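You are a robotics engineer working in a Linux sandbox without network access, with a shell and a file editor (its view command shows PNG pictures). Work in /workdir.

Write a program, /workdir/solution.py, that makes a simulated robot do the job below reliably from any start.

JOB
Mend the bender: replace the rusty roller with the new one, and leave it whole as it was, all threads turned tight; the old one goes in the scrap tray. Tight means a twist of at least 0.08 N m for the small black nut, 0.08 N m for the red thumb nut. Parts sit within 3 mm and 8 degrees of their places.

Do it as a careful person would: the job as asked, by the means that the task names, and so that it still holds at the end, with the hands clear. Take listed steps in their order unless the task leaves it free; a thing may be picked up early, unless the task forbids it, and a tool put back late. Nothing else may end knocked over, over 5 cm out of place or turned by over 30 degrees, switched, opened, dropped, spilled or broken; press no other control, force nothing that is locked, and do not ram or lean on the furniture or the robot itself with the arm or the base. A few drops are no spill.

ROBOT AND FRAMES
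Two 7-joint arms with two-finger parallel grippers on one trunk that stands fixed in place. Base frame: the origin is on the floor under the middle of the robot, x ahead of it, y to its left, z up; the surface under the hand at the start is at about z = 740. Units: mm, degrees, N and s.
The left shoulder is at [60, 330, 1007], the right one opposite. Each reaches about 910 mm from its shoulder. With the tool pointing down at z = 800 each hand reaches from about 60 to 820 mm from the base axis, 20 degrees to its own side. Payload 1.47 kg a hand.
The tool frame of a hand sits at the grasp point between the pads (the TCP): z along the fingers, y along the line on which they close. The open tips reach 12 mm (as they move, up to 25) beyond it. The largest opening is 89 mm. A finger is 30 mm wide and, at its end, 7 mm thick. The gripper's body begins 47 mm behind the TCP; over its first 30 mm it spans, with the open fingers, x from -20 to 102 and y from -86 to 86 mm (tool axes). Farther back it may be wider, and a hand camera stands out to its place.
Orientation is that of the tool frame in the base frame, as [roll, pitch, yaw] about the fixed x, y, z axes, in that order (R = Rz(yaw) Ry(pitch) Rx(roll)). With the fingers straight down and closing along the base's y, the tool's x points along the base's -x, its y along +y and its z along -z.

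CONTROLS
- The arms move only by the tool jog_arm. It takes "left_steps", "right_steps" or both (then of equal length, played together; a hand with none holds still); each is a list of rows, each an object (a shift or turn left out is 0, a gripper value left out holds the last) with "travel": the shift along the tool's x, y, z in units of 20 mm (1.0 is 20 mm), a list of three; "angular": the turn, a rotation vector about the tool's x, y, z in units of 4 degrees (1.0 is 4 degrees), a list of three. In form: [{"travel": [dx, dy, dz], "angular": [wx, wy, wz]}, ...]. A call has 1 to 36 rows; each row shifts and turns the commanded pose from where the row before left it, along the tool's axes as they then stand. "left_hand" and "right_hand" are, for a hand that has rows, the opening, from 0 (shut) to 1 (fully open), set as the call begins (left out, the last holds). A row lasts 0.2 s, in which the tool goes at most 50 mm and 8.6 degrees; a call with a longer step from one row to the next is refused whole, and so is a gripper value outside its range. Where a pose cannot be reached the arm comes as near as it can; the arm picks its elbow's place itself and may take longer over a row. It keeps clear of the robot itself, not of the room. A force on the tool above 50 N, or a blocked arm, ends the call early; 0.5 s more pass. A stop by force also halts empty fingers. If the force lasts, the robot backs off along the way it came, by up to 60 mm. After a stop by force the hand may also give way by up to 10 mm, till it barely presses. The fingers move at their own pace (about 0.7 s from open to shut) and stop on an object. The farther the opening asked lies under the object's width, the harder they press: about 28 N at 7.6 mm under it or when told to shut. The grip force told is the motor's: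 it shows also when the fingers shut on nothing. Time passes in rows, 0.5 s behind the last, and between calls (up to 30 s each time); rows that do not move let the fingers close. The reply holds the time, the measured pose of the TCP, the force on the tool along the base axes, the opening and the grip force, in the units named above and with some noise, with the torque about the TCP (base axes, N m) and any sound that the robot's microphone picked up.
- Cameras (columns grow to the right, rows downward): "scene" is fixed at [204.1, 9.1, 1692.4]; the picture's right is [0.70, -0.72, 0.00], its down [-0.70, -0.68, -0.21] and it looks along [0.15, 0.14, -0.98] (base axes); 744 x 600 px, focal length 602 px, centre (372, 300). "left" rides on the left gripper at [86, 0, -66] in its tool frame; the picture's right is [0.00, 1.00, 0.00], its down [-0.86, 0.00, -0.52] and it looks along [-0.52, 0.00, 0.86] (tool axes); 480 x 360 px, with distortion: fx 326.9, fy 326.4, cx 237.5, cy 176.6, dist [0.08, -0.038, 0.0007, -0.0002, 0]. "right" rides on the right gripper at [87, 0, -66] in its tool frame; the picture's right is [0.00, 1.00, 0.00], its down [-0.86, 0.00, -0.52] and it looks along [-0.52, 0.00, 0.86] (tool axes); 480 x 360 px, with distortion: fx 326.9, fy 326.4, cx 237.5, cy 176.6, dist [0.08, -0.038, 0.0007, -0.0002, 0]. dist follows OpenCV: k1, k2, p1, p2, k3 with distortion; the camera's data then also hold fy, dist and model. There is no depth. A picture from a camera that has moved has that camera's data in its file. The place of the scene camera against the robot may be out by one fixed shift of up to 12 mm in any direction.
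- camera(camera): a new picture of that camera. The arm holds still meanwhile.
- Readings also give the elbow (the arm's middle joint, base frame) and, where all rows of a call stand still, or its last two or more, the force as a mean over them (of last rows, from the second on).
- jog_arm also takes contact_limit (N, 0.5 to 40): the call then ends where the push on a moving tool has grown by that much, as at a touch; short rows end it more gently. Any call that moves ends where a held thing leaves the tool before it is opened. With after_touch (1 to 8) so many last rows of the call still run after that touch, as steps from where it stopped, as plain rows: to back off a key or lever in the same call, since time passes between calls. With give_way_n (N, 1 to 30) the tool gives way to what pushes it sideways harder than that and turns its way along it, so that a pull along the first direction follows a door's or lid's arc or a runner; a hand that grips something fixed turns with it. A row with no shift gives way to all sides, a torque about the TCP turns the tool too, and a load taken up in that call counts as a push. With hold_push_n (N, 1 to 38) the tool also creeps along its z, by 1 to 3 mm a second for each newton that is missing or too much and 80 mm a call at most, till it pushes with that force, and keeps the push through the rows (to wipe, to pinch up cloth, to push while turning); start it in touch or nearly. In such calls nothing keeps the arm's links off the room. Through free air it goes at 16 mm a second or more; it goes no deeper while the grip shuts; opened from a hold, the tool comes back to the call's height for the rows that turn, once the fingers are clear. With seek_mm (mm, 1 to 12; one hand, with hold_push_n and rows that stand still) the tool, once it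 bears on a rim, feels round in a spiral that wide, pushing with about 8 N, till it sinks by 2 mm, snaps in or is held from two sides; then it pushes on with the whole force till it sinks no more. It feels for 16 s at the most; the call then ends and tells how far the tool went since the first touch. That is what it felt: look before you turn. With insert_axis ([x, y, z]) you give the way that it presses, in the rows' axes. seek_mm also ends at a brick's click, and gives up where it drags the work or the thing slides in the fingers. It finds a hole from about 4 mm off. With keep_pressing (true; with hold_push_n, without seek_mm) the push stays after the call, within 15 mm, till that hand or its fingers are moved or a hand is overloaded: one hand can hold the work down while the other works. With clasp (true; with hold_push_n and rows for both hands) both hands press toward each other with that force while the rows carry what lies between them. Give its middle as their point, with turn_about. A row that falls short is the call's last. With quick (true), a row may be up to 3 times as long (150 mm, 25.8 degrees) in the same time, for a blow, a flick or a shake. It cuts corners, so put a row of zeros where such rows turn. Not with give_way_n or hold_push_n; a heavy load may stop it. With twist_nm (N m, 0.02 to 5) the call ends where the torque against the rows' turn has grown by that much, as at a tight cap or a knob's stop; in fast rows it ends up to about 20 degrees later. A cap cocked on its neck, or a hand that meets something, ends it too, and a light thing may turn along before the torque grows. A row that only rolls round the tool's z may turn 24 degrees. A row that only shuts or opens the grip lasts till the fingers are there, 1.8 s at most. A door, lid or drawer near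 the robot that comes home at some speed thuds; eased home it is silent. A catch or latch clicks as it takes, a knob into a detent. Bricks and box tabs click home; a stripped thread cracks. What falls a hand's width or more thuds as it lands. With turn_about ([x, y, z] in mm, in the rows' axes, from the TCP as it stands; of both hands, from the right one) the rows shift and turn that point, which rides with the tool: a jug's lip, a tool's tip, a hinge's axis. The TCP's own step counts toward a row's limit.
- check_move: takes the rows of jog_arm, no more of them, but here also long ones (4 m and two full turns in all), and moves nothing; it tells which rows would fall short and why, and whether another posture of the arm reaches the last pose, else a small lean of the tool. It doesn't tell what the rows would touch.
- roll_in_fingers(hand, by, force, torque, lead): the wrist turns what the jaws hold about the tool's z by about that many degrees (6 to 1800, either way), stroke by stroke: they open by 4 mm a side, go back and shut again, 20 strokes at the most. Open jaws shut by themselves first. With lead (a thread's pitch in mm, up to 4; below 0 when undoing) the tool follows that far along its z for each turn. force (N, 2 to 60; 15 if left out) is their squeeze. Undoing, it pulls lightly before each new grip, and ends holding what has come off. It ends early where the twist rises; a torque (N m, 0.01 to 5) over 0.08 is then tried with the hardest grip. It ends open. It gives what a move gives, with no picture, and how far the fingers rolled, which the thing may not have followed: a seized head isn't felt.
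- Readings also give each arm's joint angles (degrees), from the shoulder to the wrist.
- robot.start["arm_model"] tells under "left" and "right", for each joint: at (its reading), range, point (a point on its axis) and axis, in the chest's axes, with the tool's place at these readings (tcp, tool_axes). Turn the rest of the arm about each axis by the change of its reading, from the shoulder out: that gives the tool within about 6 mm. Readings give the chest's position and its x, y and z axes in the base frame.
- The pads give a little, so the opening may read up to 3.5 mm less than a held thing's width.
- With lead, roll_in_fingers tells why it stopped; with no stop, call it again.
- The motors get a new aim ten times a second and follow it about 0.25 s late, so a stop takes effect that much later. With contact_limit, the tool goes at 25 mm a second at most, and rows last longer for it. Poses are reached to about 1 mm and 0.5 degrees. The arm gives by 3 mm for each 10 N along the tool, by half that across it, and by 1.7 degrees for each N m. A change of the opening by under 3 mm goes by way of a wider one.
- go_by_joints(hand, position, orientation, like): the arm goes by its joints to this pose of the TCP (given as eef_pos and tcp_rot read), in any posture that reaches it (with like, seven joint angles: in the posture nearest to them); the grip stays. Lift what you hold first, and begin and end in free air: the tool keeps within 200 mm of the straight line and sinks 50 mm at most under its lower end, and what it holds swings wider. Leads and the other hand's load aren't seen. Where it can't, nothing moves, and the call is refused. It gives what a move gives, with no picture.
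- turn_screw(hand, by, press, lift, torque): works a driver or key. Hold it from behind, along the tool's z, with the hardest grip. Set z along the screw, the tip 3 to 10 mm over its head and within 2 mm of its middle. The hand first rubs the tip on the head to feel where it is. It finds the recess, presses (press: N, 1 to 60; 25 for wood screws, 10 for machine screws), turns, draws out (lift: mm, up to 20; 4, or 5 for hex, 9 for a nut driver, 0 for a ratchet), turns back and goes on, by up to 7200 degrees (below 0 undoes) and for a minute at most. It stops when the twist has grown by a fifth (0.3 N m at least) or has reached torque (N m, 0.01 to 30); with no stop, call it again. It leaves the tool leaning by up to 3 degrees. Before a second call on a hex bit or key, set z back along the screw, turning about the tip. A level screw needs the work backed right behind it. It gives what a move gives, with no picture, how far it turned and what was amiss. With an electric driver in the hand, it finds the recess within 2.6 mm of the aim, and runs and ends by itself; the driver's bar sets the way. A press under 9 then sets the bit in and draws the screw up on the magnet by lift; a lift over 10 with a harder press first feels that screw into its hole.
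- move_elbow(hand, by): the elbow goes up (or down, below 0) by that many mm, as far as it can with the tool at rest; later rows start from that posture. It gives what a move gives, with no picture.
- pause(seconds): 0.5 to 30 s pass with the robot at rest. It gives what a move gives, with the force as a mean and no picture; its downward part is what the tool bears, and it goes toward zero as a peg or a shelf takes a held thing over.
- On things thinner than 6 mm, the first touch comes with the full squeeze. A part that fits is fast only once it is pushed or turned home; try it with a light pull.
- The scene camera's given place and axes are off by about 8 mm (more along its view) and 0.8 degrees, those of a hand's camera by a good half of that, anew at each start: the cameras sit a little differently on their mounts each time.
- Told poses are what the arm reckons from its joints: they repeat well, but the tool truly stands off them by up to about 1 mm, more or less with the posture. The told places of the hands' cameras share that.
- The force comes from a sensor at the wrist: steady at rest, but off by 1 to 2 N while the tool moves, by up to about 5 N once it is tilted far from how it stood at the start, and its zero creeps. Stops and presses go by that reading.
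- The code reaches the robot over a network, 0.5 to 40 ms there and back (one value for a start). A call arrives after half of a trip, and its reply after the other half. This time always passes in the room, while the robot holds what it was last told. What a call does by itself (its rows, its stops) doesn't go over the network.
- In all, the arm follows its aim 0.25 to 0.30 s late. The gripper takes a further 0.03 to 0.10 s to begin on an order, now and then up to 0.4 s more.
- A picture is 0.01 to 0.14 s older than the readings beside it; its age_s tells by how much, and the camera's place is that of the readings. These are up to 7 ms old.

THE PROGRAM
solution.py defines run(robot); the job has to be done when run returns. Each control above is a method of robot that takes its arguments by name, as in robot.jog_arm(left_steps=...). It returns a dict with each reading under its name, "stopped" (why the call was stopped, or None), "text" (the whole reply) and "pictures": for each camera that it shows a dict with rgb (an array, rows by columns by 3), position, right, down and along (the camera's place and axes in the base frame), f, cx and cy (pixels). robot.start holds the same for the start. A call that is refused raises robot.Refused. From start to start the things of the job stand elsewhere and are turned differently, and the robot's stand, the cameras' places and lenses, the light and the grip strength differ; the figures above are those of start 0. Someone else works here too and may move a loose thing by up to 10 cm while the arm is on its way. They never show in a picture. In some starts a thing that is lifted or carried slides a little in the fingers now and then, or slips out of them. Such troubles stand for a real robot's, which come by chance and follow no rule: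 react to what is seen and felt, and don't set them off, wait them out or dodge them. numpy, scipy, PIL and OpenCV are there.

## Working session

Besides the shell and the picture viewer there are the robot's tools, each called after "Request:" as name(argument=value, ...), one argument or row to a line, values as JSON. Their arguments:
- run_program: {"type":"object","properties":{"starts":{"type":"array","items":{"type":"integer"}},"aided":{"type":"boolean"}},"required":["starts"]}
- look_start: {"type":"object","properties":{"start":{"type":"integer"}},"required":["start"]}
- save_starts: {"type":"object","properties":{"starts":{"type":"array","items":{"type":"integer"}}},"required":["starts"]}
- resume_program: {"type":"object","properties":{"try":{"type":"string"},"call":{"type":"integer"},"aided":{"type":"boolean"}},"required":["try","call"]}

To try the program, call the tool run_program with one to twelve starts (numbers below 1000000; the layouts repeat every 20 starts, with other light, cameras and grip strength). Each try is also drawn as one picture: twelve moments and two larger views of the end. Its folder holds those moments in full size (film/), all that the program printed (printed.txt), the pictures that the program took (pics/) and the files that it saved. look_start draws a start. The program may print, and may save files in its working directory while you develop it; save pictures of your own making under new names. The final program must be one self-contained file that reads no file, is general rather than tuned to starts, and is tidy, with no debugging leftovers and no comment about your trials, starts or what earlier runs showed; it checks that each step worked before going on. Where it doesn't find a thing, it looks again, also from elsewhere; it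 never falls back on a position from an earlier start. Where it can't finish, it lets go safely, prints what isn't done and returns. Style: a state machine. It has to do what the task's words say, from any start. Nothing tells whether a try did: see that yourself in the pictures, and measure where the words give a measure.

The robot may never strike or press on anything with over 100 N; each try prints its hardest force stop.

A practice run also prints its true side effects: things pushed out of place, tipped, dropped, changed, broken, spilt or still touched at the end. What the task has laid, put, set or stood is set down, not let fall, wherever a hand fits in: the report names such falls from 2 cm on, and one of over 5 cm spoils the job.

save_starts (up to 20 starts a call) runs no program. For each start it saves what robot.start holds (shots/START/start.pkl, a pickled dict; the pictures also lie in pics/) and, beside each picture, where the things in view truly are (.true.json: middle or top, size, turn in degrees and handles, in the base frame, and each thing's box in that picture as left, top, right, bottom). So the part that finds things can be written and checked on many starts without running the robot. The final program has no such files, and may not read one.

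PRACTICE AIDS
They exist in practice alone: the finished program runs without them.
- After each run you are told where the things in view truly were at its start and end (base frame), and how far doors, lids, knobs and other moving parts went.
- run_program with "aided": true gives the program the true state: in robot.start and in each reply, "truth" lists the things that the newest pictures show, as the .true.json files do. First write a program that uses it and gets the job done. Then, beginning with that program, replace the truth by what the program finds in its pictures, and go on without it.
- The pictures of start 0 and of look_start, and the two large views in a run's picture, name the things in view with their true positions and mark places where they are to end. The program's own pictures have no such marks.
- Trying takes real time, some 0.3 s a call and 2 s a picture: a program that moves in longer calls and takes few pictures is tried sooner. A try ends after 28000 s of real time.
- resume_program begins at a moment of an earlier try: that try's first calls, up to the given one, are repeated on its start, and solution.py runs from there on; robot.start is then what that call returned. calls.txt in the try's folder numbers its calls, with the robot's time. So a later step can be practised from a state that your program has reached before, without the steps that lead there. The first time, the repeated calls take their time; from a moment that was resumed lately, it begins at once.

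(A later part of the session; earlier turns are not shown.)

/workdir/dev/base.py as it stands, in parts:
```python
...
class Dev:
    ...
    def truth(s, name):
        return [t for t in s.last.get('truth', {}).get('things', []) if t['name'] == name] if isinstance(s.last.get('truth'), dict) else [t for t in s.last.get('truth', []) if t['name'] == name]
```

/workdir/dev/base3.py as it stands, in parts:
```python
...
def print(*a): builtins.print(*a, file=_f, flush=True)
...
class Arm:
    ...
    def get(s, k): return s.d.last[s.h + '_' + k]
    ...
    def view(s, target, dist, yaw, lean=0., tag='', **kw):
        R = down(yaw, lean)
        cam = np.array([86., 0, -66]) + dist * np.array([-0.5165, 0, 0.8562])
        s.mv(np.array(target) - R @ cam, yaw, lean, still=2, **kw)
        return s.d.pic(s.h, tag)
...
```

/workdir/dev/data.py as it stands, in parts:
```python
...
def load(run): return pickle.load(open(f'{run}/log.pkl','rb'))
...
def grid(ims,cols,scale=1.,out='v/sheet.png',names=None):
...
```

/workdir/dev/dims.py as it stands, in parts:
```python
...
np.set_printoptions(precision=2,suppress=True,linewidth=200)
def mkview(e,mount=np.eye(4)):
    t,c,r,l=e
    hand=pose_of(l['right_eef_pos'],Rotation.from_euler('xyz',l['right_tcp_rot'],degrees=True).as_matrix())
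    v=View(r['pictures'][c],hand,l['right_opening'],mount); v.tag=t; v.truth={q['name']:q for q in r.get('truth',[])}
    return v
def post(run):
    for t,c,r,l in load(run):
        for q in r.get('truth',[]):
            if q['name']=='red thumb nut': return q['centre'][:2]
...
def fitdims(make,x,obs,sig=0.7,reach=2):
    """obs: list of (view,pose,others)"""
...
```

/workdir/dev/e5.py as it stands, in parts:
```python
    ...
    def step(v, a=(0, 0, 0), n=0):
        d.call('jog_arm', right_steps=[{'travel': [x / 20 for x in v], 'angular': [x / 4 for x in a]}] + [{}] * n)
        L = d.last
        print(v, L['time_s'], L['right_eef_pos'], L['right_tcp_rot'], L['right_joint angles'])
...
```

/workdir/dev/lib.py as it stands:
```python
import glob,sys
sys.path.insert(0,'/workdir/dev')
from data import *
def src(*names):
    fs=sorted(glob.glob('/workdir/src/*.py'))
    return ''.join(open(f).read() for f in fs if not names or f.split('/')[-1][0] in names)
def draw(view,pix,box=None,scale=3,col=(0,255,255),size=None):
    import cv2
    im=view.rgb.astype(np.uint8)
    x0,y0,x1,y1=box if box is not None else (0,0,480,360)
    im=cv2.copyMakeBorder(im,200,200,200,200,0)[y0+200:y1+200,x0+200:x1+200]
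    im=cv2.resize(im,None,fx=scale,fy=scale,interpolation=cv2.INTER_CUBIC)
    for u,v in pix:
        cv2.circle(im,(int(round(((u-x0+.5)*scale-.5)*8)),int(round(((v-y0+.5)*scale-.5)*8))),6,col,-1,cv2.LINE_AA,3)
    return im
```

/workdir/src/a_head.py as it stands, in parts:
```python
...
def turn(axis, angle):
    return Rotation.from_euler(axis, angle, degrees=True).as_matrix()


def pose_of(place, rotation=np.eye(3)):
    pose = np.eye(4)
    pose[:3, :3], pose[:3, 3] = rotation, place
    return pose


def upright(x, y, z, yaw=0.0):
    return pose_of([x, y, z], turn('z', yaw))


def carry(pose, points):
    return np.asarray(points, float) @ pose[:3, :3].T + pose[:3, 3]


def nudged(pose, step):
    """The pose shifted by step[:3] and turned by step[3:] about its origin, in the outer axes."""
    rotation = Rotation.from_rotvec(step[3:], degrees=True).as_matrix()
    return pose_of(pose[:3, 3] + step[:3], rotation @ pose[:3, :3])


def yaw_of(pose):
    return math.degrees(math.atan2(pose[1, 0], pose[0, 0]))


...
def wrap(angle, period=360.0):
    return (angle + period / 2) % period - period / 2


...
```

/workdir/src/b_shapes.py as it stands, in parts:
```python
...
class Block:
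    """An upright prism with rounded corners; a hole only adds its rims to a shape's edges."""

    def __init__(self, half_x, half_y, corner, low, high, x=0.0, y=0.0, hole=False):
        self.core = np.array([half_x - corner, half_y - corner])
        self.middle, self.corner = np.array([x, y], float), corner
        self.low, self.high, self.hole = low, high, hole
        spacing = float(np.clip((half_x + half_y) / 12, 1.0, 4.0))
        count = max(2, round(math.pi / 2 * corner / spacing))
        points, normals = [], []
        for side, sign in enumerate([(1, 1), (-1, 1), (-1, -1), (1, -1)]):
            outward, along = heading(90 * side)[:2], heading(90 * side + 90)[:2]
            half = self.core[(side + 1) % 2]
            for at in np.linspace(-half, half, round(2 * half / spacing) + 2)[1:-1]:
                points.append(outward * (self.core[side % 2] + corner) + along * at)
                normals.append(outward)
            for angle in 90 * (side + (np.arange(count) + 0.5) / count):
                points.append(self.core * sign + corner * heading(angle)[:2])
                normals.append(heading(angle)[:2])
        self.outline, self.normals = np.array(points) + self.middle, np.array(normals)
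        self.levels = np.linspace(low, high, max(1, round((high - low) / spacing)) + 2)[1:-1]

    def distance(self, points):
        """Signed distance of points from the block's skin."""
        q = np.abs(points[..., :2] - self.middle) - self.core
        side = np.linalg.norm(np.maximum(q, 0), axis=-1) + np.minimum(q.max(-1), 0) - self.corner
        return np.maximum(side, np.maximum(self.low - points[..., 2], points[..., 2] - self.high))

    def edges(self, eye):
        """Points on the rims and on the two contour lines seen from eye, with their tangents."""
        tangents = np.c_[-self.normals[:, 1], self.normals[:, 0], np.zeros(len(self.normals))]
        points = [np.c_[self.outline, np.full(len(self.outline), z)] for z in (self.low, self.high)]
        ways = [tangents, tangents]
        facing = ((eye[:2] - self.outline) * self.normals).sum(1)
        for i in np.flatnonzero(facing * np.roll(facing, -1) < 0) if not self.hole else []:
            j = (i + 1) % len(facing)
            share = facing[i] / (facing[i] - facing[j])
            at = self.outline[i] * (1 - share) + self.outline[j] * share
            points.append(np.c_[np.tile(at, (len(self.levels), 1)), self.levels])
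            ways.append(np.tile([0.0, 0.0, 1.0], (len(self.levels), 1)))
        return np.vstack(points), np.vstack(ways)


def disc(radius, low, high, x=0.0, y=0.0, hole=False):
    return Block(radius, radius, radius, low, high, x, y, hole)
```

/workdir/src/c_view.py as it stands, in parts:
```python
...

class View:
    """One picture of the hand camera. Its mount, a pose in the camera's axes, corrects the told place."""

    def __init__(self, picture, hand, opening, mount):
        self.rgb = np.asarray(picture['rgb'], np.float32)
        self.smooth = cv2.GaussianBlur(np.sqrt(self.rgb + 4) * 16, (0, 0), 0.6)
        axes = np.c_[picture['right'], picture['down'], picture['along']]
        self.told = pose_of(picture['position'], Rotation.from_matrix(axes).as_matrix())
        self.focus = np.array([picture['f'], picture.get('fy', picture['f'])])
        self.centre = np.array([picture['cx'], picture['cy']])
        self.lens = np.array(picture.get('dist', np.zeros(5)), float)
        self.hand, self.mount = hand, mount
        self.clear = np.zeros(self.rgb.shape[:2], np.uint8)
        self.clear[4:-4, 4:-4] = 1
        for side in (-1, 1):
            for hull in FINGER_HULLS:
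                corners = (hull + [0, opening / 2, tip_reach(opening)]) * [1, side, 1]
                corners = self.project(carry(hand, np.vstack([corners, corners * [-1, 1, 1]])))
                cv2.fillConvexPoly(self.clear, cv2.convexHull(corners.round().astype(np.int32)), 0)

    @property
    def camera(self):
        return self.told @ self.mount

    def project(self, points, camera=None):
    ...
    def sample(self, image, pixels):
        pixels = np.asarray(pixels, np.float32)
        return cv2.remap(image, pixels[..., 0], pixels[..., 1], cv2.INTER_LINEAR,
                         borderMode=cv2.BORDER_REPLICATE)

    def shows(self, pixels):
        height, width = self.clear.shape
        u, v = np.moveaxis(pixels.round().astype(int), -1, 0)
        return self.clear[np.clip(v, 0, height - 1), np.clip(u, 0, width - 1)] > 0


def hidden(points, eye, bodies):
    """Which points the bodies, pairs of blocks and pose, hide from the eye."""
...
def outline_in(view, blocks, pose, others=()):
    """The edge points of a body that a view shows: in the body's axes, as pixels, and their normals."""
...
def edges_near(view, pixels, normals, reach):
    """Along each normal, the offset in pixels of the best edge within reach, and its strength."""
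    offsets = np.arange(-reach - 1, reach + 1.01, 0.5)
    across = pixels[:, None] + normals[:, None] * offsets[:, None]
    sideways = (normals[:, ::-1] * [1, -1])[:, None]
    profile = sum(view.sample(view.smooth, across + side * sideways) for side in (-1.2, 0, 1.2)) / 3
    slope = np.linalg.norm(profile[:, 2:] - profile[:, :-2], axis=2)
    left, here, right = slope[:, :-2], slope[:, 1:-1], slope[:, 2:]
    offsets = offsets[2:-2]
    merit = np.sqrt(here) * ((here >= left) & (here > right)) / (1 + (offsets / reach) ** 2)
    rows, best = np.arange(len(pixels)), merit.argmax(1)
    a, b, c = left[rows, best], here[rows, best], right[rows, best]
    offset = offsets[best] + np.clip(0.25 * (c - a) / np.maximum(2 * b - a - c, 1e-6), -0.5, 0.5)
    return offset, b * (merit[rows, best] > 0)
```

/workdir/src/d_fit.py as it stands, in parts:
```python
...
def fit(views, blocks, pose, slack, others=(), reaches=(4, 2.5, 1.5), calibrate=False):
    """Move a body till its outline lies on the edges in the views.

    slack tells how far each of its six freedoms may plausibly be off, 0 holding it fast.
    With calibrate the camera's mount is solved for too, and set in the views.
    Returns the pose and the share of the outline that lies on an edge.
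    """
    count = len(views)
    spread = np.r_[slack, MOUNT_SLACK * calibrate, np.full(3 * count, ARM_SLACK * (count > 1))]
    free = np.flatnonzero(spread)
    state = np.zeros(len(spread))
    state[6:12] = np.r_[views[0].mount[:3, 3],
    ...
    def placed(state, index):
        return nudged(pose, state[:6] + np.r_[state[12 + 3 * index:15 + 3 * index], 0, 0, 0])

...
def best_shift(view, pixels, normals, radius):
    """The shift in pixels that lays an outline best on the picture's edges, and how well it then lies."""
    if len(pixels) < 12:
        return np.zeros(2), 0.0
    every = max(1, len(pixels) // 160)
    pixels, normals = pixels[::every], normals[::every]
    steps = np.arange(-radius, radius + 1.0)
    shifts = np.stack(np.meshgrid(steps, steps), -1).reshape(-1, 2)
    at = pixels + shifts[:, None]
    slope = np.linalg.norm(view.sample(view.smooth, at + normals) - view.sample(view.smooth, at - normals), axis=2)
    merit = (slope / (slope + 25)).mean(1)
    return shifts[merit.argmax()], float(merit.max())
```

```bash
cd /workdir; cat > dev/t3.py <<'E'
exec(open('dev/dims.py').read())
M=pickle.load(open('dev/m014.pkl','rb')); m,pb=M['runs/014_start0']
def locate(v,B,p,slack,O=(),r=8):
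    L,pix,n=outline_in(v,B,p,O); d,_=best_shift(v,pix,n,r)
    c=carry(p,L.mean(0)); J=np.array([(v.project(c+e)-v.project(c)) for e in np.eye(3)[:2]]).T
    p=nudged(p,np.r_[np.linalg.solve(J,d),0,0,0,0])
    return fit([v],B,p,slack,O,(3,2,1.5))
E6=load('runs/006_start0'); E3=load('runs/003_start0')
roller=lambda d:[disc(d[0],0.3,d[1]),disc(d[2],d[1],d[3]),Block(d[4],d[4],0.3,d[3],d[5]),disc(d[6],d[5],d[5],hole=True)]
obs=[]; d=np.array([19.7,13.5,12,26,7,36,4.3])+.013
for run,(mm,p) in M.items():
    for e in load(run):
        if e[0] in('new','new near','new nearer','left'):
            v=mkview(e,mm); t=v.truth.get('new roller')
            if t: obs.append([v,upright(*t['centre'][:2],740,t['yaw']),()])
for it in range(4):
    for o in obs: o[1],q=locate(o[0],roller(d),o[1],[2,2,0,0,0,2],r=3 if it==0 else 1)
    d=fitdims(roller,d,obs); print('roller',d,q)
ims=[]
def add(v,B,p,O=(),h=60):
    pix=outline_in(v,B,p,O)[1]; c=((pix.min(0)+pix.max(0))/2).astype(int)
    ims.append(cv2.resize(draw(v,pix,(c[0]-h,c[1]-h,c[0]+h,c[1]+h),4),(400,400),interpolation=cv2.INTER_AREA))
add(obs[2][0],roller(d),obs[2][1]); add(obs[10][0],roller(d),obs[10][1])
for name,mk,d,idx,sl in [('red thumb nut',lambda d:[disc(d[0],0,d[1]),disc(d[2],d[1],d[1],hole=True)],[13.6,12.5,3],[1,2,3,8,9,10,18,25,26],[2,2,0,0,0,0]),
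   ('white spacer',lambda d:[disc(d[0],0,d[1]),disc(d[2],d[1],d[1],hole=True)],[10.5,10,4.3],[8,9,10,12,14,27],[2,2,0,0,0,0]),
   ('crank',lambda d:[Block(d[0],d[1],d[1]-.01,0,d[2],35,0),Block(d[3],d[3],0.3,d[2],d[2],hole=True),disc(d[4],d[2],d[5],d[6],0)],[48,13,10,7.4,8,38,70],[15,16,17],[2,2,0,0,0,2])]:
    obs=[]; d=np.array(d)+.013
    for i in idx:
        v=mkview(E6[i],m); t=v.truth.get(name)
        if not t: continue
        p=upright(*t['centre'][:2],740,t['yaw'])
        if name=='crank': p=p@pose_of([-35,0,0])
        if len(outline_in(v,mk(d),p)[0])>30: obs.append([v,p,()])
    for it in range(4):
        for o in obs: o[1],q=locate(o[0],mk(d),o[1],sl,r=4 if it==0 else 1)
        d=fitdims(mk,d,obs)
    print(name,d,q,[o[1][:2,3] for o in obs])
    for o in obs[1:3]: add(o[0],mk(d),o[1],h=120 if name=='crank' else 50)
grid(ims,4)
E
time python3 dev/t3.py
```

```text
roller [19.7  13.67 11.99 26.04  6.93 35.73  3.91] 0.7188612099644128
roller [19.69 13.78 11.97 26.12  6.89 35.65  3.84] 0.8051470588235294
roller [19.68 13.83 11.95 26.2   6.87 35.62  3.82] 0.8088235294117647
roller [19.68 13.84 11.94 26.25  6.87 35.6   3.82] 0.8125
red thumb nut [13.67 12.44  2.99] 0.9693877551020408 [array([500.71, -30.32]), array([500.18, -30.17]), array([500.66, -30.31]), array([500.33, -30.92]), array([500.57, -30.9 ]), array([500.57, -30.67]), array([500.97, -30.34]), array([500.65, -29.8 ]), array([500.12, -30.01])]
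white spacer [10.89  9.67  3.91] 0.8070175438596491 [array([500.56,  18.85]), array([500.8 ,  18.36]), array([500.17,  18.57]), array([500.21,  18.68]), array([500.39,  18.3 ]), array([498.87,  17.9 ])]
crank [48.85 12.69 10.04  7.4   8.61 37.87 70.39] 0.7276264591439688 [array([309.79,  24.08]), array([310.08,  24.4 ]), array([310.62,  24.35])]
real	0m5.811s
user	0m5.695s
sys	0m0.240s
```

View /workdir/v/sheet.png

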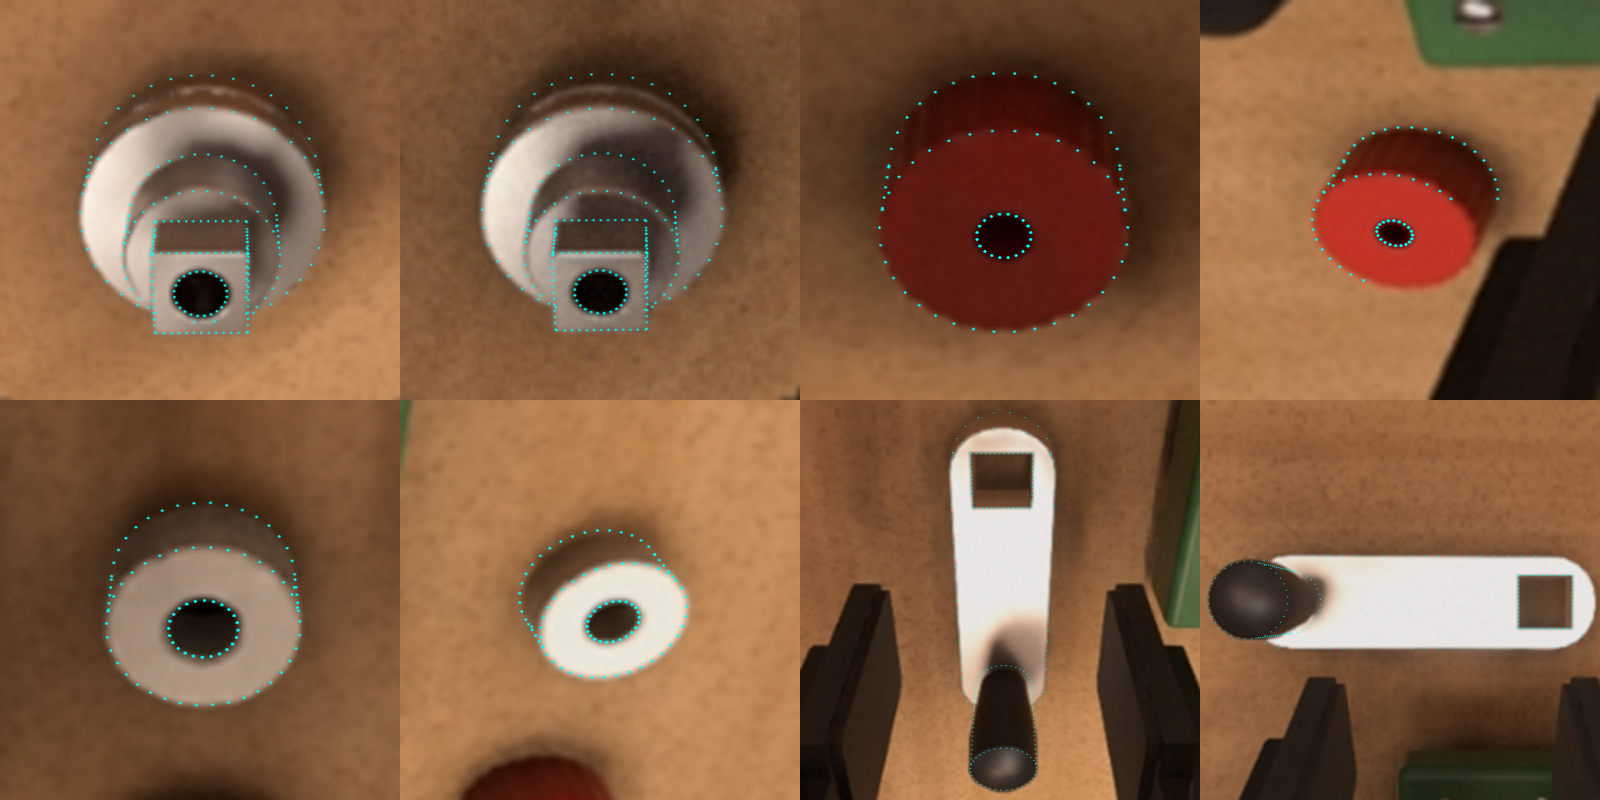

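```bash
cd /workdir; cat > dev/t4.py <<'E'
exec(open('dev/dims.py').read())
import matplotlib; matplotlib.use('Agg'); import matplotlib.pyplot as plt
E
python3 -c "import matplotlib" 2>&1 | tail -1
cat > dev/t4.py <<'E'
exec(open('dev/dims.py').read())
M=pickle.load(open('dev/m014.pkl','rb'))
def chroma(rgb):
    l=np.log(cv2.GaussianBlur(rgb,(0,0),1)+8); return np.stack([l[...,0]-l[...,1],l[...,2]-l[...,1],l.mean(-1)],-1)
D={}
def ring(r,z,x=0,y=0): a=np.arange(0,6.28,.4); return np.c_[x+r*np.cos(a),y+r*np.sin(a),a*0+z]
def runset():
    for run,(m,p) in M.items(): yield run,m,p
    yield 'runs/006_start0',*M['runs/014_start0']
for run,m,p in runset():
    E=[e for e in load(M and (run if '014' in run else 'runs/014_start0')) if e[1]=='right']; c=chroma(mkview(E[0]).rgb); ref=np.median(c.reshape(-1,3),0); print(run[-7:],ref,end='; ')
    for e in load(run):
        if e[1]!='right': continue
        v=mkview(e,m); c=chroma(v.rgb)-ref; c=c.astype(np.float32)
        def add(n,P):
            pix=v.project(P); k=v.shows(pix)
            if k.sum()>6: D.setdefault(n,[]).append(np.median(v.sample(c,pix[k][None])[0],0))
        add('plate',carry(p,ring(8,20,-10,55))); add('table',carry(p,ring(10,0,-100,60))); add('table',carry(p,ring(10,0,90,-60))); add('shadow',carry(p,ring(2,0,-55,0)))
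        for n,r,z in[('new roller',16,14),('red thumb nut',9,12.5),('white spacer',7.5,10),('scrap tray',25,4),('crank',6,10),('rusty roller',16,14),('wax tin',19,19),('knob carton',14,24),('pick carton',14,18),('brass guide roller',12,14)]:
            t=v.truth.get(n)
            if t and not(n in('white spacer','rusty roller') and '014' in run) and t['tilt']<5: add(n,ring(r,t['foot_top_z'][0]+z+(2 if n=='crank' and '014' in run else 0),*t['centre'][:2]))
print()
for n,x in D.items():
    x=np.array(x); print('%-18s'%n,len(x),*[np.percentile(x[:,i],[2,15,50,85,98]) for i in range(3)])
E
python3 dev/t4.py
```

```text
ModuleNotFoundError: No module named 'matplotlib'
_start0 [ 0.31 -0.39  4.73]; _start1 [ 0.32 -0.35  4.91]; start11 [ 0.3  -0.38  4.88]; start13 [ 0.33 -0.39  4.62]; start15 [ 0.32 -0.4   4.72]; _start2 [ 0.32 -0.37  4.59]; _start3 [ 0.31 -0.4   4.8 ]; _start4 [ 0.32 -0.39  4.76]; _start6 [ 0.27 -0.31  4.8 ]; _start8 [ 0.31 -0.37  4.72]; _start0 [ 0.31 -0.39  4.73]; 
plate              105 [-0.64 -0.56 -0.46 -0.39  0.71] [-0.12 -0.08  0.01  0.09  0.13] [-0.71 -0.56 -0.42 -0.25  0.  ]
table              237 [-0.01  0.01  0.04  0.09  0.29] [-0.06 -0.04 -0.03 -0.01  0.07] [-0.65 -0.24 -0.05  0.11  0.19]
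shadow             108 [-0.38 -0.21 -0.01  0.07  0.78] [-0.06 -0.04 -0.02  0.01  0.2 ] [-0.61 -0.53 -0.38 -0.18 -0.07]
new roller         188 [-0.3  -0.23 -0.13 -0.08 -0.06] [0.2  0.22 0.25 0.31 0.37] [-0.91 -0.74 -0.43  0.46  0.79]
red thumb nut      99 [0.37 0.52 0.75 0.91 0.95] [0.14 0.16 0.2  0.23 0.26] [-0.94 -0.51 -0.27 -0.13  0.15]
crank              103 [-0.32 -0.3  -0.19 -0.12 -0.1 ] [0.22 0.25 0.28 0.36 0.39] [-0.26  0.3   0.43  0.72  0.84]
knob carton        27 [-0.24 -0.14 -0.03 -0.02 -0.01] [-1.23 -1.2  -1.01 -0.06  0.08] [-0.24 -0.1  -0.01  0.49  0.63]
pick carton        53 [-0.76 -0.68 -0.58 -0.47 -0.27] [-0.05 -0.03  0.05  0.09  0.18] [-0.42 -0.13  0.05  0.18  0.6 ]
brass guide roller 125 [-0.29 -0.2  -0.07  0.09  0.12] [-0.82 -0.73 -0.2   0.27  0.3 ] [-0.73 -0.53 -0.1   0.38  0.65]
scrap tray         50 [-0.03 -0.    0.02  0.04  0.07] [-1.14 -1.07 -0.88 -0.53 -0.47] [-0.43 -0.29 -0.15 -0.    0.13]
wax tin            27 [0.21 0.4  0.82 0.86 0.94] [0.14 0.15 0.18 0.21 0.22] [-0.52 -0.43 -0.34  0.1   0.3 ]
white spacer       14 [-0.3  -0.29 -0.19 -0.14 -0.11] [0.22 0.23 0.26 0.33 0.34] [-0.45 -0.22  0.46  0.72  0.76]
rusty roller       19 [-0.12  0.18  0.29  0.32  0.33] [-0.09 -0.06 -0.05  0.03  0.28] [-1.32 -1.15 -0.9  -0.57 -0.01]
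```

```bash
cd /workdir; python3 - <<'E'
s=open('src/a_head.py').read()
s=s.replace('''    """The pose shifted by step[:3] and turned by step[3:] about its origin, in the outer axes."""
    rotation = Rotation.from_rotvec(step[3:], degrees=True).as_matrix()
    return pose_of(pose[:3, 3] + step[:3], rotation @ pose[:3, :3])
''','''    """The pose shifted by step[:3] and turned by step[3:], both in its own axes."""
    return pose @ pose_of(step[:3], Rotation.from_rotvec(step[3:], degrees=True).as_matrix())


def shifted(pose, shift):
    return pose_of(pose[:3, 3] + shift, pose[:3, :3])


def raised(pose, rise):
    return shifted(pose, [0, 0, rise])
''')
open('src/a_head.py','w').write(s)
s=open('src/b_shapes.py').read()
s=s.replace('''    def __init__(self, half_x, half_y, corner, low, high, x=0.0, y=0.0, hole=False):''','''    def __init__(self, half_x, half_y, corner, low, high, x=0.0, y=0.0, hole=False):''')
s=s.replace("""        points = [np.c_[self.outline, np.full(len(self.outline), z)] for z in (self.low, self.high)]
        ways = [tangents, tangents]
""","""        points = [np.c_[self.outline, np.full(len(self.outline), z)] for z in {self.low, self.high}]
        ways = [tangents] * len(points)
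""")
s+='''
@dataclass(eq=False)
class Thing:
    """A thing of the job. Its own axes have their origin in its foot, on the axis of its hole."""
    name: str
    colour: str
    blocks: list
    period: float = 0.0        # it looks the same after a turn by this much; 0 if it is round
    width: float = 0.0         # between the pads
    hold: tuple = (0.0, 0.0)   # where the fingertips go: along its x, and over its foot
    seat: float = 0.0          # height of its foot over the table when it is home on the post
    place: str = 'lost'        # post, hand, loose, tray or lost
    pose: np.ndarray = None

    @property
    def body(self):
        return self.blocks, self.pose

    @property
    def height(self):
        return max(block.high for block in self.blocks)

    @property
    def middle(self):
        """The middle of its lowest block, in its own axes."""
        return np.r_[self.blocks[0].middle, self.blocks[0].high / 2]


PLATE_TOP = 20.0
POST_TOP = 79.0
THREAD_START = 73.2
TRAY_FLOOR = 4.0
GUIDES = [(22.95, -32.95), (22.95, 32.95)]
GUIDE_NUT_FOOT, GUIDE_NUT_TOP = 34.5, 43.3


def make_bender():
    blocks = [Block(52.6, 83.5, 3, 0, PLATE_TOP, 3.5)]
    for x, y in GUIDES:
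        blocks += [disc(15.7, 20.3, 33.9, x, y), disc(7.6, GUIDE_NUT_FOOT, GUIDE_NUT_TOP, x, y),
                   disc(2.2, 42.8, 42.8, x, y, hole=True)]
    blocks += [disc(3.9, PLATE_TOP, 66), disc(2.7, 66, POST_TOP)]
    return Thing('bender', 'green', blocks, period=360)


def make_tray():
    return Thing('scrap tray', 'yellow', [Block(55, 55, 8, 0, 28)], period=90)


def make_roller(name, colour):
    blocks = [disc(19.7, 0, 13.8), disc(11.95, 13.8, 26.1), Block(6.9, 6.9, 0.3, 26.1, 35.7),
              disc(4.05, 0, 35.7, hole=True)]
    return Thing(name, colour, blocks, period=90, width=14.0, hold=(0, 27.5), seat=20.0)


def make_crank():
    blocks = [Block(48.2, 12.7, 12.6, 0, 10, 35), disc(8.6, 10, 38, 70),
              Block(7.4, 7.4, 0.3, 0, 10, hole=True)]
    return Thing('crank', 'pale', blocks, period=360, width=25.8, hold=(20, 2.0), seat=46.3)


def make_spacer():
    blocks = [disc(10.8, 0, 9.8), disc(4.1, 0, 9.8, hole=True)]
    return Thing('white spacer', 'pale', blocks, width=21.5, hold=(0, 2.5), seat=56.7)


def make_nut():
    blocks = [disc(13.65, 0, 12.5), disc(3.0, 0, 12.5, hole=True)]
    return Thing('red thumb nut', 'red', blocks, width=27.3, hold=(0, 2.5), seat=67.4)

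'''
open('src/b_shapes.py','w').write(s)
s=open('src/c_view.py').read()
s=s.replace("cv2.GaussianBlur(np.sqrt(self.rgb + 4) * 16, (0, 0), 0.6)","cv2.GaussianBlur(self.rgb, (0, 0), 0.6)")
s=s.replace("""    slope = np.linalg.norm(profile[:, 2:] - profile[:, :-2], axis=2)
""","""    slope = np.linalg.norm(profile[:, 2:] - profile[:, :-2], axis=2)
    slope *= 8 / np.sqrt(profile.mean((1, 2))[:, None] + 4)
""")
s=s.replace("""    def shows(self, pixels):""","""    def colours(self, wood):
        \"\"\"Masks by colour, judged against the hue of the table's wood.\"\"\"
        redness, blueness, light = np.moveaxis(hues(self.rgb), -1, 0)
        redness, blueness = redness - wood[0], blueness - wood[1]
        woody = (redness > -0.12) & (redness < 0.16) & (blueness > -0.14) & (blueness < 0.1)
        light = light - np.median(light[woody] if woody.sum() > 500 else light)
        lit = light > -1.35
        masks = {'bare': woody & (light > -0.65),
                 'green': (redness < -0.27) & (blueness < 0.17) & (blueness > -0.3) & lit,
                 'yellow': blueness < -0.33,
                 'red': (redness > 0.33) & (blueness > 0.06),
                 'rust': (redness > 0.15) & (redness < 0.5) & (np.abs(blueness) < 0.14) & (light < -0.2),
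                 'pale': (redness < 0.03) & (redness > -0.45) & (blueness > 0.13) & (blueness < 0.55) & lit}
        return {name: (mask * self.clear).astype(np.float32) for name, mask in masks.items()}

    def shows(self, pixels):""")
s=s.replace('''class View:
''','''def hues(rgb):
    """Redness, blueness and lightness of a picture, on a scale of logarithms."""
    level = np.log(cv2.GaussianBlur(np.asarray(rgb, np.float32), (0, 0), 1) + 8)
    return np.stack([level[..., 0] - level[..., 1], level[..., 2] - level[..., 1], level.mean(-1)], -1)


def wood_hue(rgb):
    """The commonest warm hue in a picture from above the table."""
    pairs = hues(rgb)[..., :2].reshape(-1, 2)
    counts, reds, blues = np.histogram2d(*pairs.T, bins=40, range=[(0.05, 0.85), (-0.9, -0.1)])
    i, j = np.unravel_index(ndimage.gaussian_filter(counts, 1).argmax(), counts.shape)
    return np.array([reds[i:i + 2].mean(), blues[j:j + 2].mean()])


class View:
''')
s=s.replace("def __init__(self, picture, hand, opening, mount):","def __init__(self, picture, hand, opening, mount, wood):")
s=s.replace("""corners.round().astype(np.int32)), 0)
""","""corners.round().astype(np.int32)), 0)
        self.masks = self.colours(wood)
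""")
open('src/c_view.py','w').write(s)
s=open('src/d_fit.py').read()
s=s.replace("""        return nudged(pose, state[:6] + np.r_[state[12 + 3 * index:15 + 3 * index], 0, 0, 0])""","""        return shifted(nudged(pose, state[:6]), state[12 + 3 * index:15 + 3 * index])""")
s=s.replace("slack tells how far each of its six freedoms may plausibly be off, 0 holding it fast.","slack tells how far it may plausibly be off along and about its own axes, 0 holding it fast.")
s=s.replace("""    slope = np.linalg.norm(view.sample(view.smooth, at + normals) - view.sample(view.smooth, at - normals), axis=2)
""","""    before, after = view.sample(view.smooth, at - normals), view.sample(view.smooth, at + normals)
    slope = np.linalg.norm(after - before, axis=2) * 8 / np.sqrt((before + after).mean(2) / 2 + 4)
""")
s+='''
def slide_onto_edges(view, blocks, pose, leeway, others=()):
    """Slide a body sideways, by up to leeway, to where it fits best. Returns the pose and its merit."""
    local, pixels, normals = outline_in(view, blocks, pose, others)
    if len(local) < 12:
        return pose, 0.0
    middle = carry(pose, local.mean(0))
    scale = (view.project(middle + np.eye(3)[:2]) - view.project(middle)).T
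    radius = int(np.clip(leeway * np.linalg.norm(scale, 2), 1, 22))
    shift, merit = best_shift(view, pixels, normals, radius)
    return shifted(pose, np.r_[np.linalg.lstsq(scale, shift, rcond=None)[0], 0]), merit


def colour_share(view, thing, pose, others=()):
    """How much of the top of a thing's lowest block has the thing's colour."""
    block = thing.blocks[0]
    ring = block.outline - block.normals * min(3.0, block.corner / 3 + 2)
    points = carry(pose, np.c_[ring, np.full(len(ring), block.high)])
    pixels = view.project(points)
    keep = view.shows(pixels) & ~hidden(points, view.camera[:3, 3], others)
    if keep.sum() < 6:
        return 0.0
    return float(view.sample(view.masks[thing.colour], pixels[keep][None]).mean())


def settle(view, thing, pose, leeway, turns=(0,), others=(), slack=None):
    """Fit a thing that stands near pose, trying the given turns about its middle. Returns pose and score."""
    if slack is None:
        slack = [3, 3, 0, 0, 0, 4 if thing.period else 0]

    def spun(pose, angle):
        return pose @ upright(*thing.middle, angle) @ pose_of(-thing.middle)

    if thing.period == 90 and len(thing.blocks) > 1:
        pose, _ = slide_onto_edges(view, thing.blocks[:2] + thing.blocks[3:], pose, leeway, others)
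        pose, _ = fit([view], thing.blocks[:2] + thing.blocks[3:], pose, [3, 3, 0, 0, 0, 0],
                      [(thing.blocks[2:3], pose), *others], (2.5, 1.5))
        options = [spun(pose, angle) for angle in range(-45, 45, 3)]
        pose = max(options, key=lambda option: best_shift(
            view, *outline_in(view, thing.blocks[2:3], option, others)[1:], 0)[1])
    else:
        options = [slide_onto_edges(view, thing.blocks, spun(pose, angle), leeway, others) for angle in turns]
        pose = max(options, key=lambda option: option[1])[0]
    pose, share = fit([view], thing.blocks, pose, slack, others, (2.5, 1.5, 1.5))
    return pose, share * min(1.0, colour_share(view, thing, pose, others) / 0.6)


class Ground:
    """A level square of the room as a grid, onto which pictures are laid."""

    def __init__(self, middle, half, cell):
        steps = np.arange(-half, half + cell / 2, cell)
        self.points = np.stack(np.meshgrid(middle[0] + steps, middle[1] + steps, indexing='ij'), -1)
        self.cell = cell

    def lay(self, view, level, image):
        pixels = view.project(np.dstack([self.points, np.full(self.points.shape[:2], level)]))
        return view.sample(image, pixels) * view.shows(pixels)

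    def at(self, grid, points):
        index = np.round((np.asarray(points)[..., :2] - self.points[0, 0]) / self.cell).astype(int)
        index = np.clip(index, 0, len(grid) - 1)
        return grid[index[..., 0], index[..., 1]]

    def distance_to(self, mask):
        return ndimage.distance_transform_edt(~mask) * self.cell if mask.any() else np.full(mask.shape, 1e3)

    def large_patches(self, mask, size):
        """The convex hulls of those patches of a mask that are longer than size."""
        hulls = np.zeros(mask.shape, np.uint8)
        for contour in cv2.findContours(mask.astype(np.uint8), cv2.RETR_EXTERNAL, cv2.CHAIN_APPROX_SIMPLE)[0]:
            sides = np.array(cv2.minAreaRect(contour)[1]) * self.cell
            if sides.max() > size and sides.min() > size / 3:
                cv2.fillConvexPoly(hulls, cv2.convexHull(contour), 1)
        return hulls > 0


def likely_places(view, thing, level, near, within, count=5):
    """Upright poses at which a patch of the thing's colour and size shows, the likeliest first."""
    block = thing.blocks[0]
    size = block.core.max() + block.corner
    ground = Ground(near, within + size + 10, max(1.5, size / 20, within / 200))
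    patch = ground.lay(view, level + block.high, view.masks[thing.colour])
    steps = np.arange(-math.ceil(1.5 * size / ground.cell + 8), 0) * ground.cell
    steps = np.r_[steps, 0, -steps[::-1]]
    around = np.stack(np.meshgrid(steps, steps, [block.high / 2], indexing='ij'), -1)[:, :, 0]
    yaws = np.arange(0, 180, 10) if block.core.max() > 0 else [0]
    merits = []
    for yaw in yaws:
        beyond = block.distance(around @ turn('z', yaw) + np.r_[block.middle, 0])
        inner, outer = beyond < 0, (beyond > 4) & (beyond < 12)
        merits.append(cv2.filter2D(patch, -1, inner / inner.sum() - outer / outer.sum(),
                                   borderType=cv2.BORDER_CONSTANT))
    merit, which = np.max(merits, 0), np.argmax(merits, 0)
    merit[np.linalg.norm(ground.points - near[:2], axis=2) > within] = 0
    poses = []
    while len(poses) < count and merit.max() > 0.22:
        cell = np.unravel_index(merit.argmax(), merit.shape)
        at = ground.points[cell]
        poses.append(upright(*at, level, yaws[which[cell]]) @ pose_of(np.r_[-block.middle, 0]))
        merit[np.linalg.norm(ground.points - at, axis=2) < size] = 0
    return poses


def sightings(view, thing, level, near, within, others=()):
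    """Poses of a thing standing at that level, with their scores, the best first."""
    turns = [0]
    if thing.blocks[0].core.max() > 0:
        turns = [side + angle for side in range(0, int(thing.period), 180) for angle in (-6, -3, 0, 3, 6)]
    found = [settle(view, thing, pose, 7, turns, others)
             for pose in likely_places(view, thing, level, near, within)]
    return sorted(found, key=lambda sighting: -sighting[1])

'''
open('src/d_fit.py','w').write(s)
s=open('dev/dims.py').read()
s=s.replace("def mkview(e,mount=np.eye(4)):","def mkview(e,mount=np.eye(4),wood=(.31,-.38)):").replace("l['right_opening'],mount)","l['right_opening'],mount,wood)")
open('dev/dims.py','w').write(s)
E
cat > dev/t5.py <<'E'
exec(open('dev/dims.py').read())
import time
M=pickle.load(open('dev/m014.pkl','rb'))
bn,tr,ro=make_bender(),make_tray(),make_roller('new roller','pale')
def fmt(S,t,per): return ' '.join('(%.1f,%.1f,%.0f q%.2f)'%(*(p[:2,3]-t[:2]),wrap(yaw_of(p)-t[2],per),q) for p,q in S[:3])
for run,(m,pb) in M.items():
    E=[e for e in load(run) if e[1]=='right']; wood=wood_hue(E[0][2]['pictures']['right']['rgb']); print(run[-7:],wood)
    t0=time.time(); v=mkview(E[0],np.eye(4),wood)
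    print('  bender',fmt(sightings(v,bn,740,np.array([450,0]),400),np.r_[post(run),0],360),'%.1fs'%(time.time()-t0))
    for e in E:
        v=mkview(e,m,wood); t0=time.time()
        if e[0] in('survey2','tray') and 'scrap tray' in v.truth:
            t=v.truth['scrap tray']; print('  tray',e[0],fmt(sightings(v,tr,740,pb[:2,3],400),np.r_[t['centre'][:2],t['yaw']],90),'%.1fs'%(time.time()-t0))
        if e[0] in('survey1','new nearer') and 'new roller' in v.truth:
            t=v.truth['new roller']; print('  new',e[0],fmt(sightings(v,ro,740,pb[:2,3],350),np.r_[t['centre'][:2],t['yaw']],90),'%.1fs'%(time.time()-t0))
E
python3 dev/t5.py
```

```text
_start0 [ 0.32 -0.41]
  bender (2.1,5.7,-0 q0.65) (2.2,81.0,-1 q0.12) (237.3,10.5,-5 q0.04) 0.6s
  new survey1 (-2.3,-1.1,-16 q0.36) (215.7,341.4,-33 q0.34) (229.6,209.3,-2 q0.26) 0.2s
  tray survey2 (-2.0,3.0,-1 q0.63) (-40.9,31.1,-1 q0.28) (42.3,-32.7,-0 q0.22) 0.2s
  new new nearer (-0.8,-1.0,1 q0.79) (39.0,94.4,7 q0.13) (24.0,112.9,-19 q0.11) 0.2s
  tray tray (-0.4,-1.9,-0 q0.80) 0.1s
  tray tray (-0.6,-2.0,0 q0.48) 0.1s
_start1 [ 0.34 -0.37]
  bender (4.3,-2.5,-0 q0.67) (8.0,74.2,-4 q0.12) (172.0,5.4,-26 q0.04) 0.5s
  new survey1 (-0.3,0.2,1 q0.84) (84.8,-392.8,-38 q0.42) (-88.6,-165.1,-1 q0.31) 0.2s
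  tray survey2 (-1.1,2.1,0 q0.83) (-29.1,48.8,2 q0.29) (44.5,30.4,2 q0.15) 0.2s
  new new nearer (1.0,0.0,1 q0.48) (143.3,-36.8,-3 q0.27) (169.0,-9.4,-33 q0.27) 0.2s
  tray tray (0.5,0.0,0 q0.84) (-41.3,-24.2,0 q0.26) (-25.4,44.9,-0 q0.14) 0.1s
  tray tray (0.6,-0.6,0 q0.54) (-43.0,-21.2,-10 q0.09) (-17.1,45.1,-26 q0.02) 0.2s
start11 [ 0.32 -0.39]
  bender (1.9,9.4,0 q0.66) (1.6,95.1,-0 q0.12) (242.2,-0.4,151 q0.05) 0.7s
  new survey1 (-0.2,-0.3,0 q0.76) (40.2,-386.9,19 q0.42) (-134.6,-158.0,-17 q0.41) 0.2s
  tray survey2 (0.3,-0.7,-0 q0.80) (-6.4,47.2,0 q0.29) (6.9,-49.7,-0 q0.22) 0.2s
  new new nearer (0.8,-0.0,1 q0.67) (168.4,-31.4,-32 q0.27) (199.4,-39.7,-15 q0.24) 0.2s
  tray tray (0.2,-1.0,-0 q0.82) (-49.6,-7.7,-0 q0.22) (-6.2,49.0,-1 q0.13) 0.1s
  tray tray (0.1,-0.9,-0 q0.51) (-6.6,53.8,-1 q0.12) (-50.7,-11.6,6 q0.03) 0.2s
start13 [ 0.34 -0.39]
  bender (3.8,3.8,-0 q0.60) (6.2,81.0,-4 q0.09) 0.4s
  new survey1 (99.7,-162.2,-19 q0.52) (354.3,-95.9,-27 q0.28) (375.7,-235.6,-11 q0.25) 0.2s
  tray survey2 (-1.6,-3.1,-0 q0.76) (19.7,37.7,1 q0.24) (-24.8,-46.7,0 q0.21) 0.2s
  new new nearer (-1.1,-0.1,0 q0.64) (-79.6,-0.6,23 q0.16) (-79.6,-17.2,14 q0.07) 0.2s
  tray tray (-0.5,-1.4,-0 q0.60) (26.3,40.9,-6 q0.06) 0.1s
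  tray tray (-1.2,-1.3,-0 q0.53) (21.1,41.1,1 q0.15) 0.1s
start15 [ 0.32 -0.43]
  bender (3.9,8.4,0 q0.50) (6.5,86.5,-2 q0.06) 0.4s
  new survey1 (-152.0,59.2,-31 q0.38) (-499.7,142.1,-32 q0.18) (-347.9,274.4,1 q0.11) 0.2s
  tray survey2 (-1.3,4.1,0 q0.46) (45.3,8.1,1 q0.27) (-3.7,48.9,-0 q0.16) 0.2s
  new new nearer (0.3,1.6,1 q0.64) (4.5,-153.3,28 q0.22) (127.7,4.2,42 q0.18) 0.2s
  tray tray (0.3,1.3,0 q0.88) (-60.4,-2.0,-0 q0.14) 0.1s
  tray tray (0.2,1.5,0 q0.87) (52.1,4.5,0 q0.24) (-0.5,-44.4,-6 q0.08) 0.2s
_start2 [ 0.34 -0.39]
  bender (-4.7,3.2,-0 q0.72) (-5.0,81.4,0 q0.10) (234.9,-40.2,159 q0.06) 0.5s
  new survey1 (-0.9,0.9,5 q0.73) (75.6,95.8,35 q0.27) (-314.3,-93.2,2 q0.27) 0.2s
  tray survey2 (-2.5,2.7,-0 q0.93) (-17.8,40.8,-0 q0.42) (19.6,-52.7,-0 q0.23) 0.2s
  new new nearer (0.3,1.5,0 q0.79) (100.2,-43.0,-10 q0.21) (78.1,75.9,41 q0.20) 0.2s
  tray tray (-0.8,-0.3,-0 q0.78) (-46.5,-18.1,-1 q0.29) (17.2,-46.2,-1 q0.22) 0.2s
  tray tray (-1.1,-0.3,-0 q0.52) (-47.5,-18.2,-1 q0.23) (17.7,-45.6,1 q0.14) 0.2s
_start3 [ 0.32 -0.41]
  bender (1.9,2.3,0 q0.70) (237.0,7.2,-17 q0.06) 0.4s
  new survey1 (-0.1,-0.2,8 q0.77) (94.1,166.8,34 q0.33) (94.5,216.6,-1 q0.32) 0.2s
  tray survey2 (-0.8,2.5,0 q0.72) (-4.8,46.4,-13 q0.14) (53.2,2.2,-22 q0.07) 0.2s
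  new new nearer (0.2,-0.7,0 q0.75) (-95.1,-49.5,37 q0.16) (-95.0,-24.6,37 q0.11) 0.2s
_start4 [ 0.34 -0.41]
  bender (1.7,0.2,-0 q0.67) (265.3,-2.8,154 q0.13) (4.2,76.7,-2 q0.12) 0.5s
  new survey1 (257.9,189.8,38 q0.43) (0.3,-0.8,-37 q0.33) (-13.4,-159.0,43 q0.31) 0.2s
  tray survey2 (0.0,-1.1,-0 q0.77) (-16.6,-50.1,-1 q0.23) (45.5,-16.6,-1 q0.22) 0.2s
  new new nearer (0.4,-0.3,2 q0.56) (54.1,137.0,-1 q0.26) (23.6,108.5,20 q0.20) 0.2s
  tray tray (-1.1,-1.6,-1 q0.79) (-48.3,-33.4,22 q0.09) 0.1s
  tray tray (-0.9,-1.6,-1 q0.65) (0.8,-47.8,29 q0.02) 0.1s
_start6 [ 0.28 -0.33]
  bender (-1.9,-0.7,-0 q0.59) (242.5,-20.3,157 q0.05) 0.4s
  new survey1 (-0.6,-0.8,7 q0.72) (244.0,191.1,11 q0.24) (15.5,113.3,30 q0.23) 0.2s
  tray survey2 (1.0,-2.2,0 q0.60) (-14.8,-50.1,1 q0.17) (49.6,-18.4,1 q0.15) 0.1s
  new new nearer (0.2,-0.5,-0 q0.69) (42.1,105.2,35 q0.17) (62.3,105.4,35 q0.08) 0.1s
  tray tray (0.4,-1.4,-0 q0.65) (-46.0,14.2,1 q0.23) (17.5,47.3,-0 q0.12) 0.2s
  tray tray (0.0,-1.2,0 q0.52) (8.2,47.9,14 q0.06) (49.5,3.6,-45 q0.02) 0.2s
_start8 [ 0.32 -0.39]
  bender (0.6,-4.9,-0 q0.66) (264.7,-27.4,-176 q0.13) (6.8,73.4,-6 q0.12) 0.7s
  new survey1 (0.4,-0.5,-0 q0.82) (261.0,-279.8,-15 q0.40) (98.2,-52.2,22 q0.36) 0.2s
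  tray survey2 (0.1,-1.0,-1 q0.98) (-10.1,-48.1,-2 q0.36) (10.2,48.7,-0 q0.21) 0.2s
  new new nearer (0.9,-0.1,-1 q0.77) (193.1,81.6,-32 q0.28) (181.4,43.1,-32 q0.23) 0.2s
  tray tray (-0.5,-1.7,-1 q0.84) (-50.9,7.9,2 q0.16) 0.1s
  tray tray (-0.3,-1.6,-1 q0.45) (-46.0,-30.1,-26 q0.03) 0.1s
```

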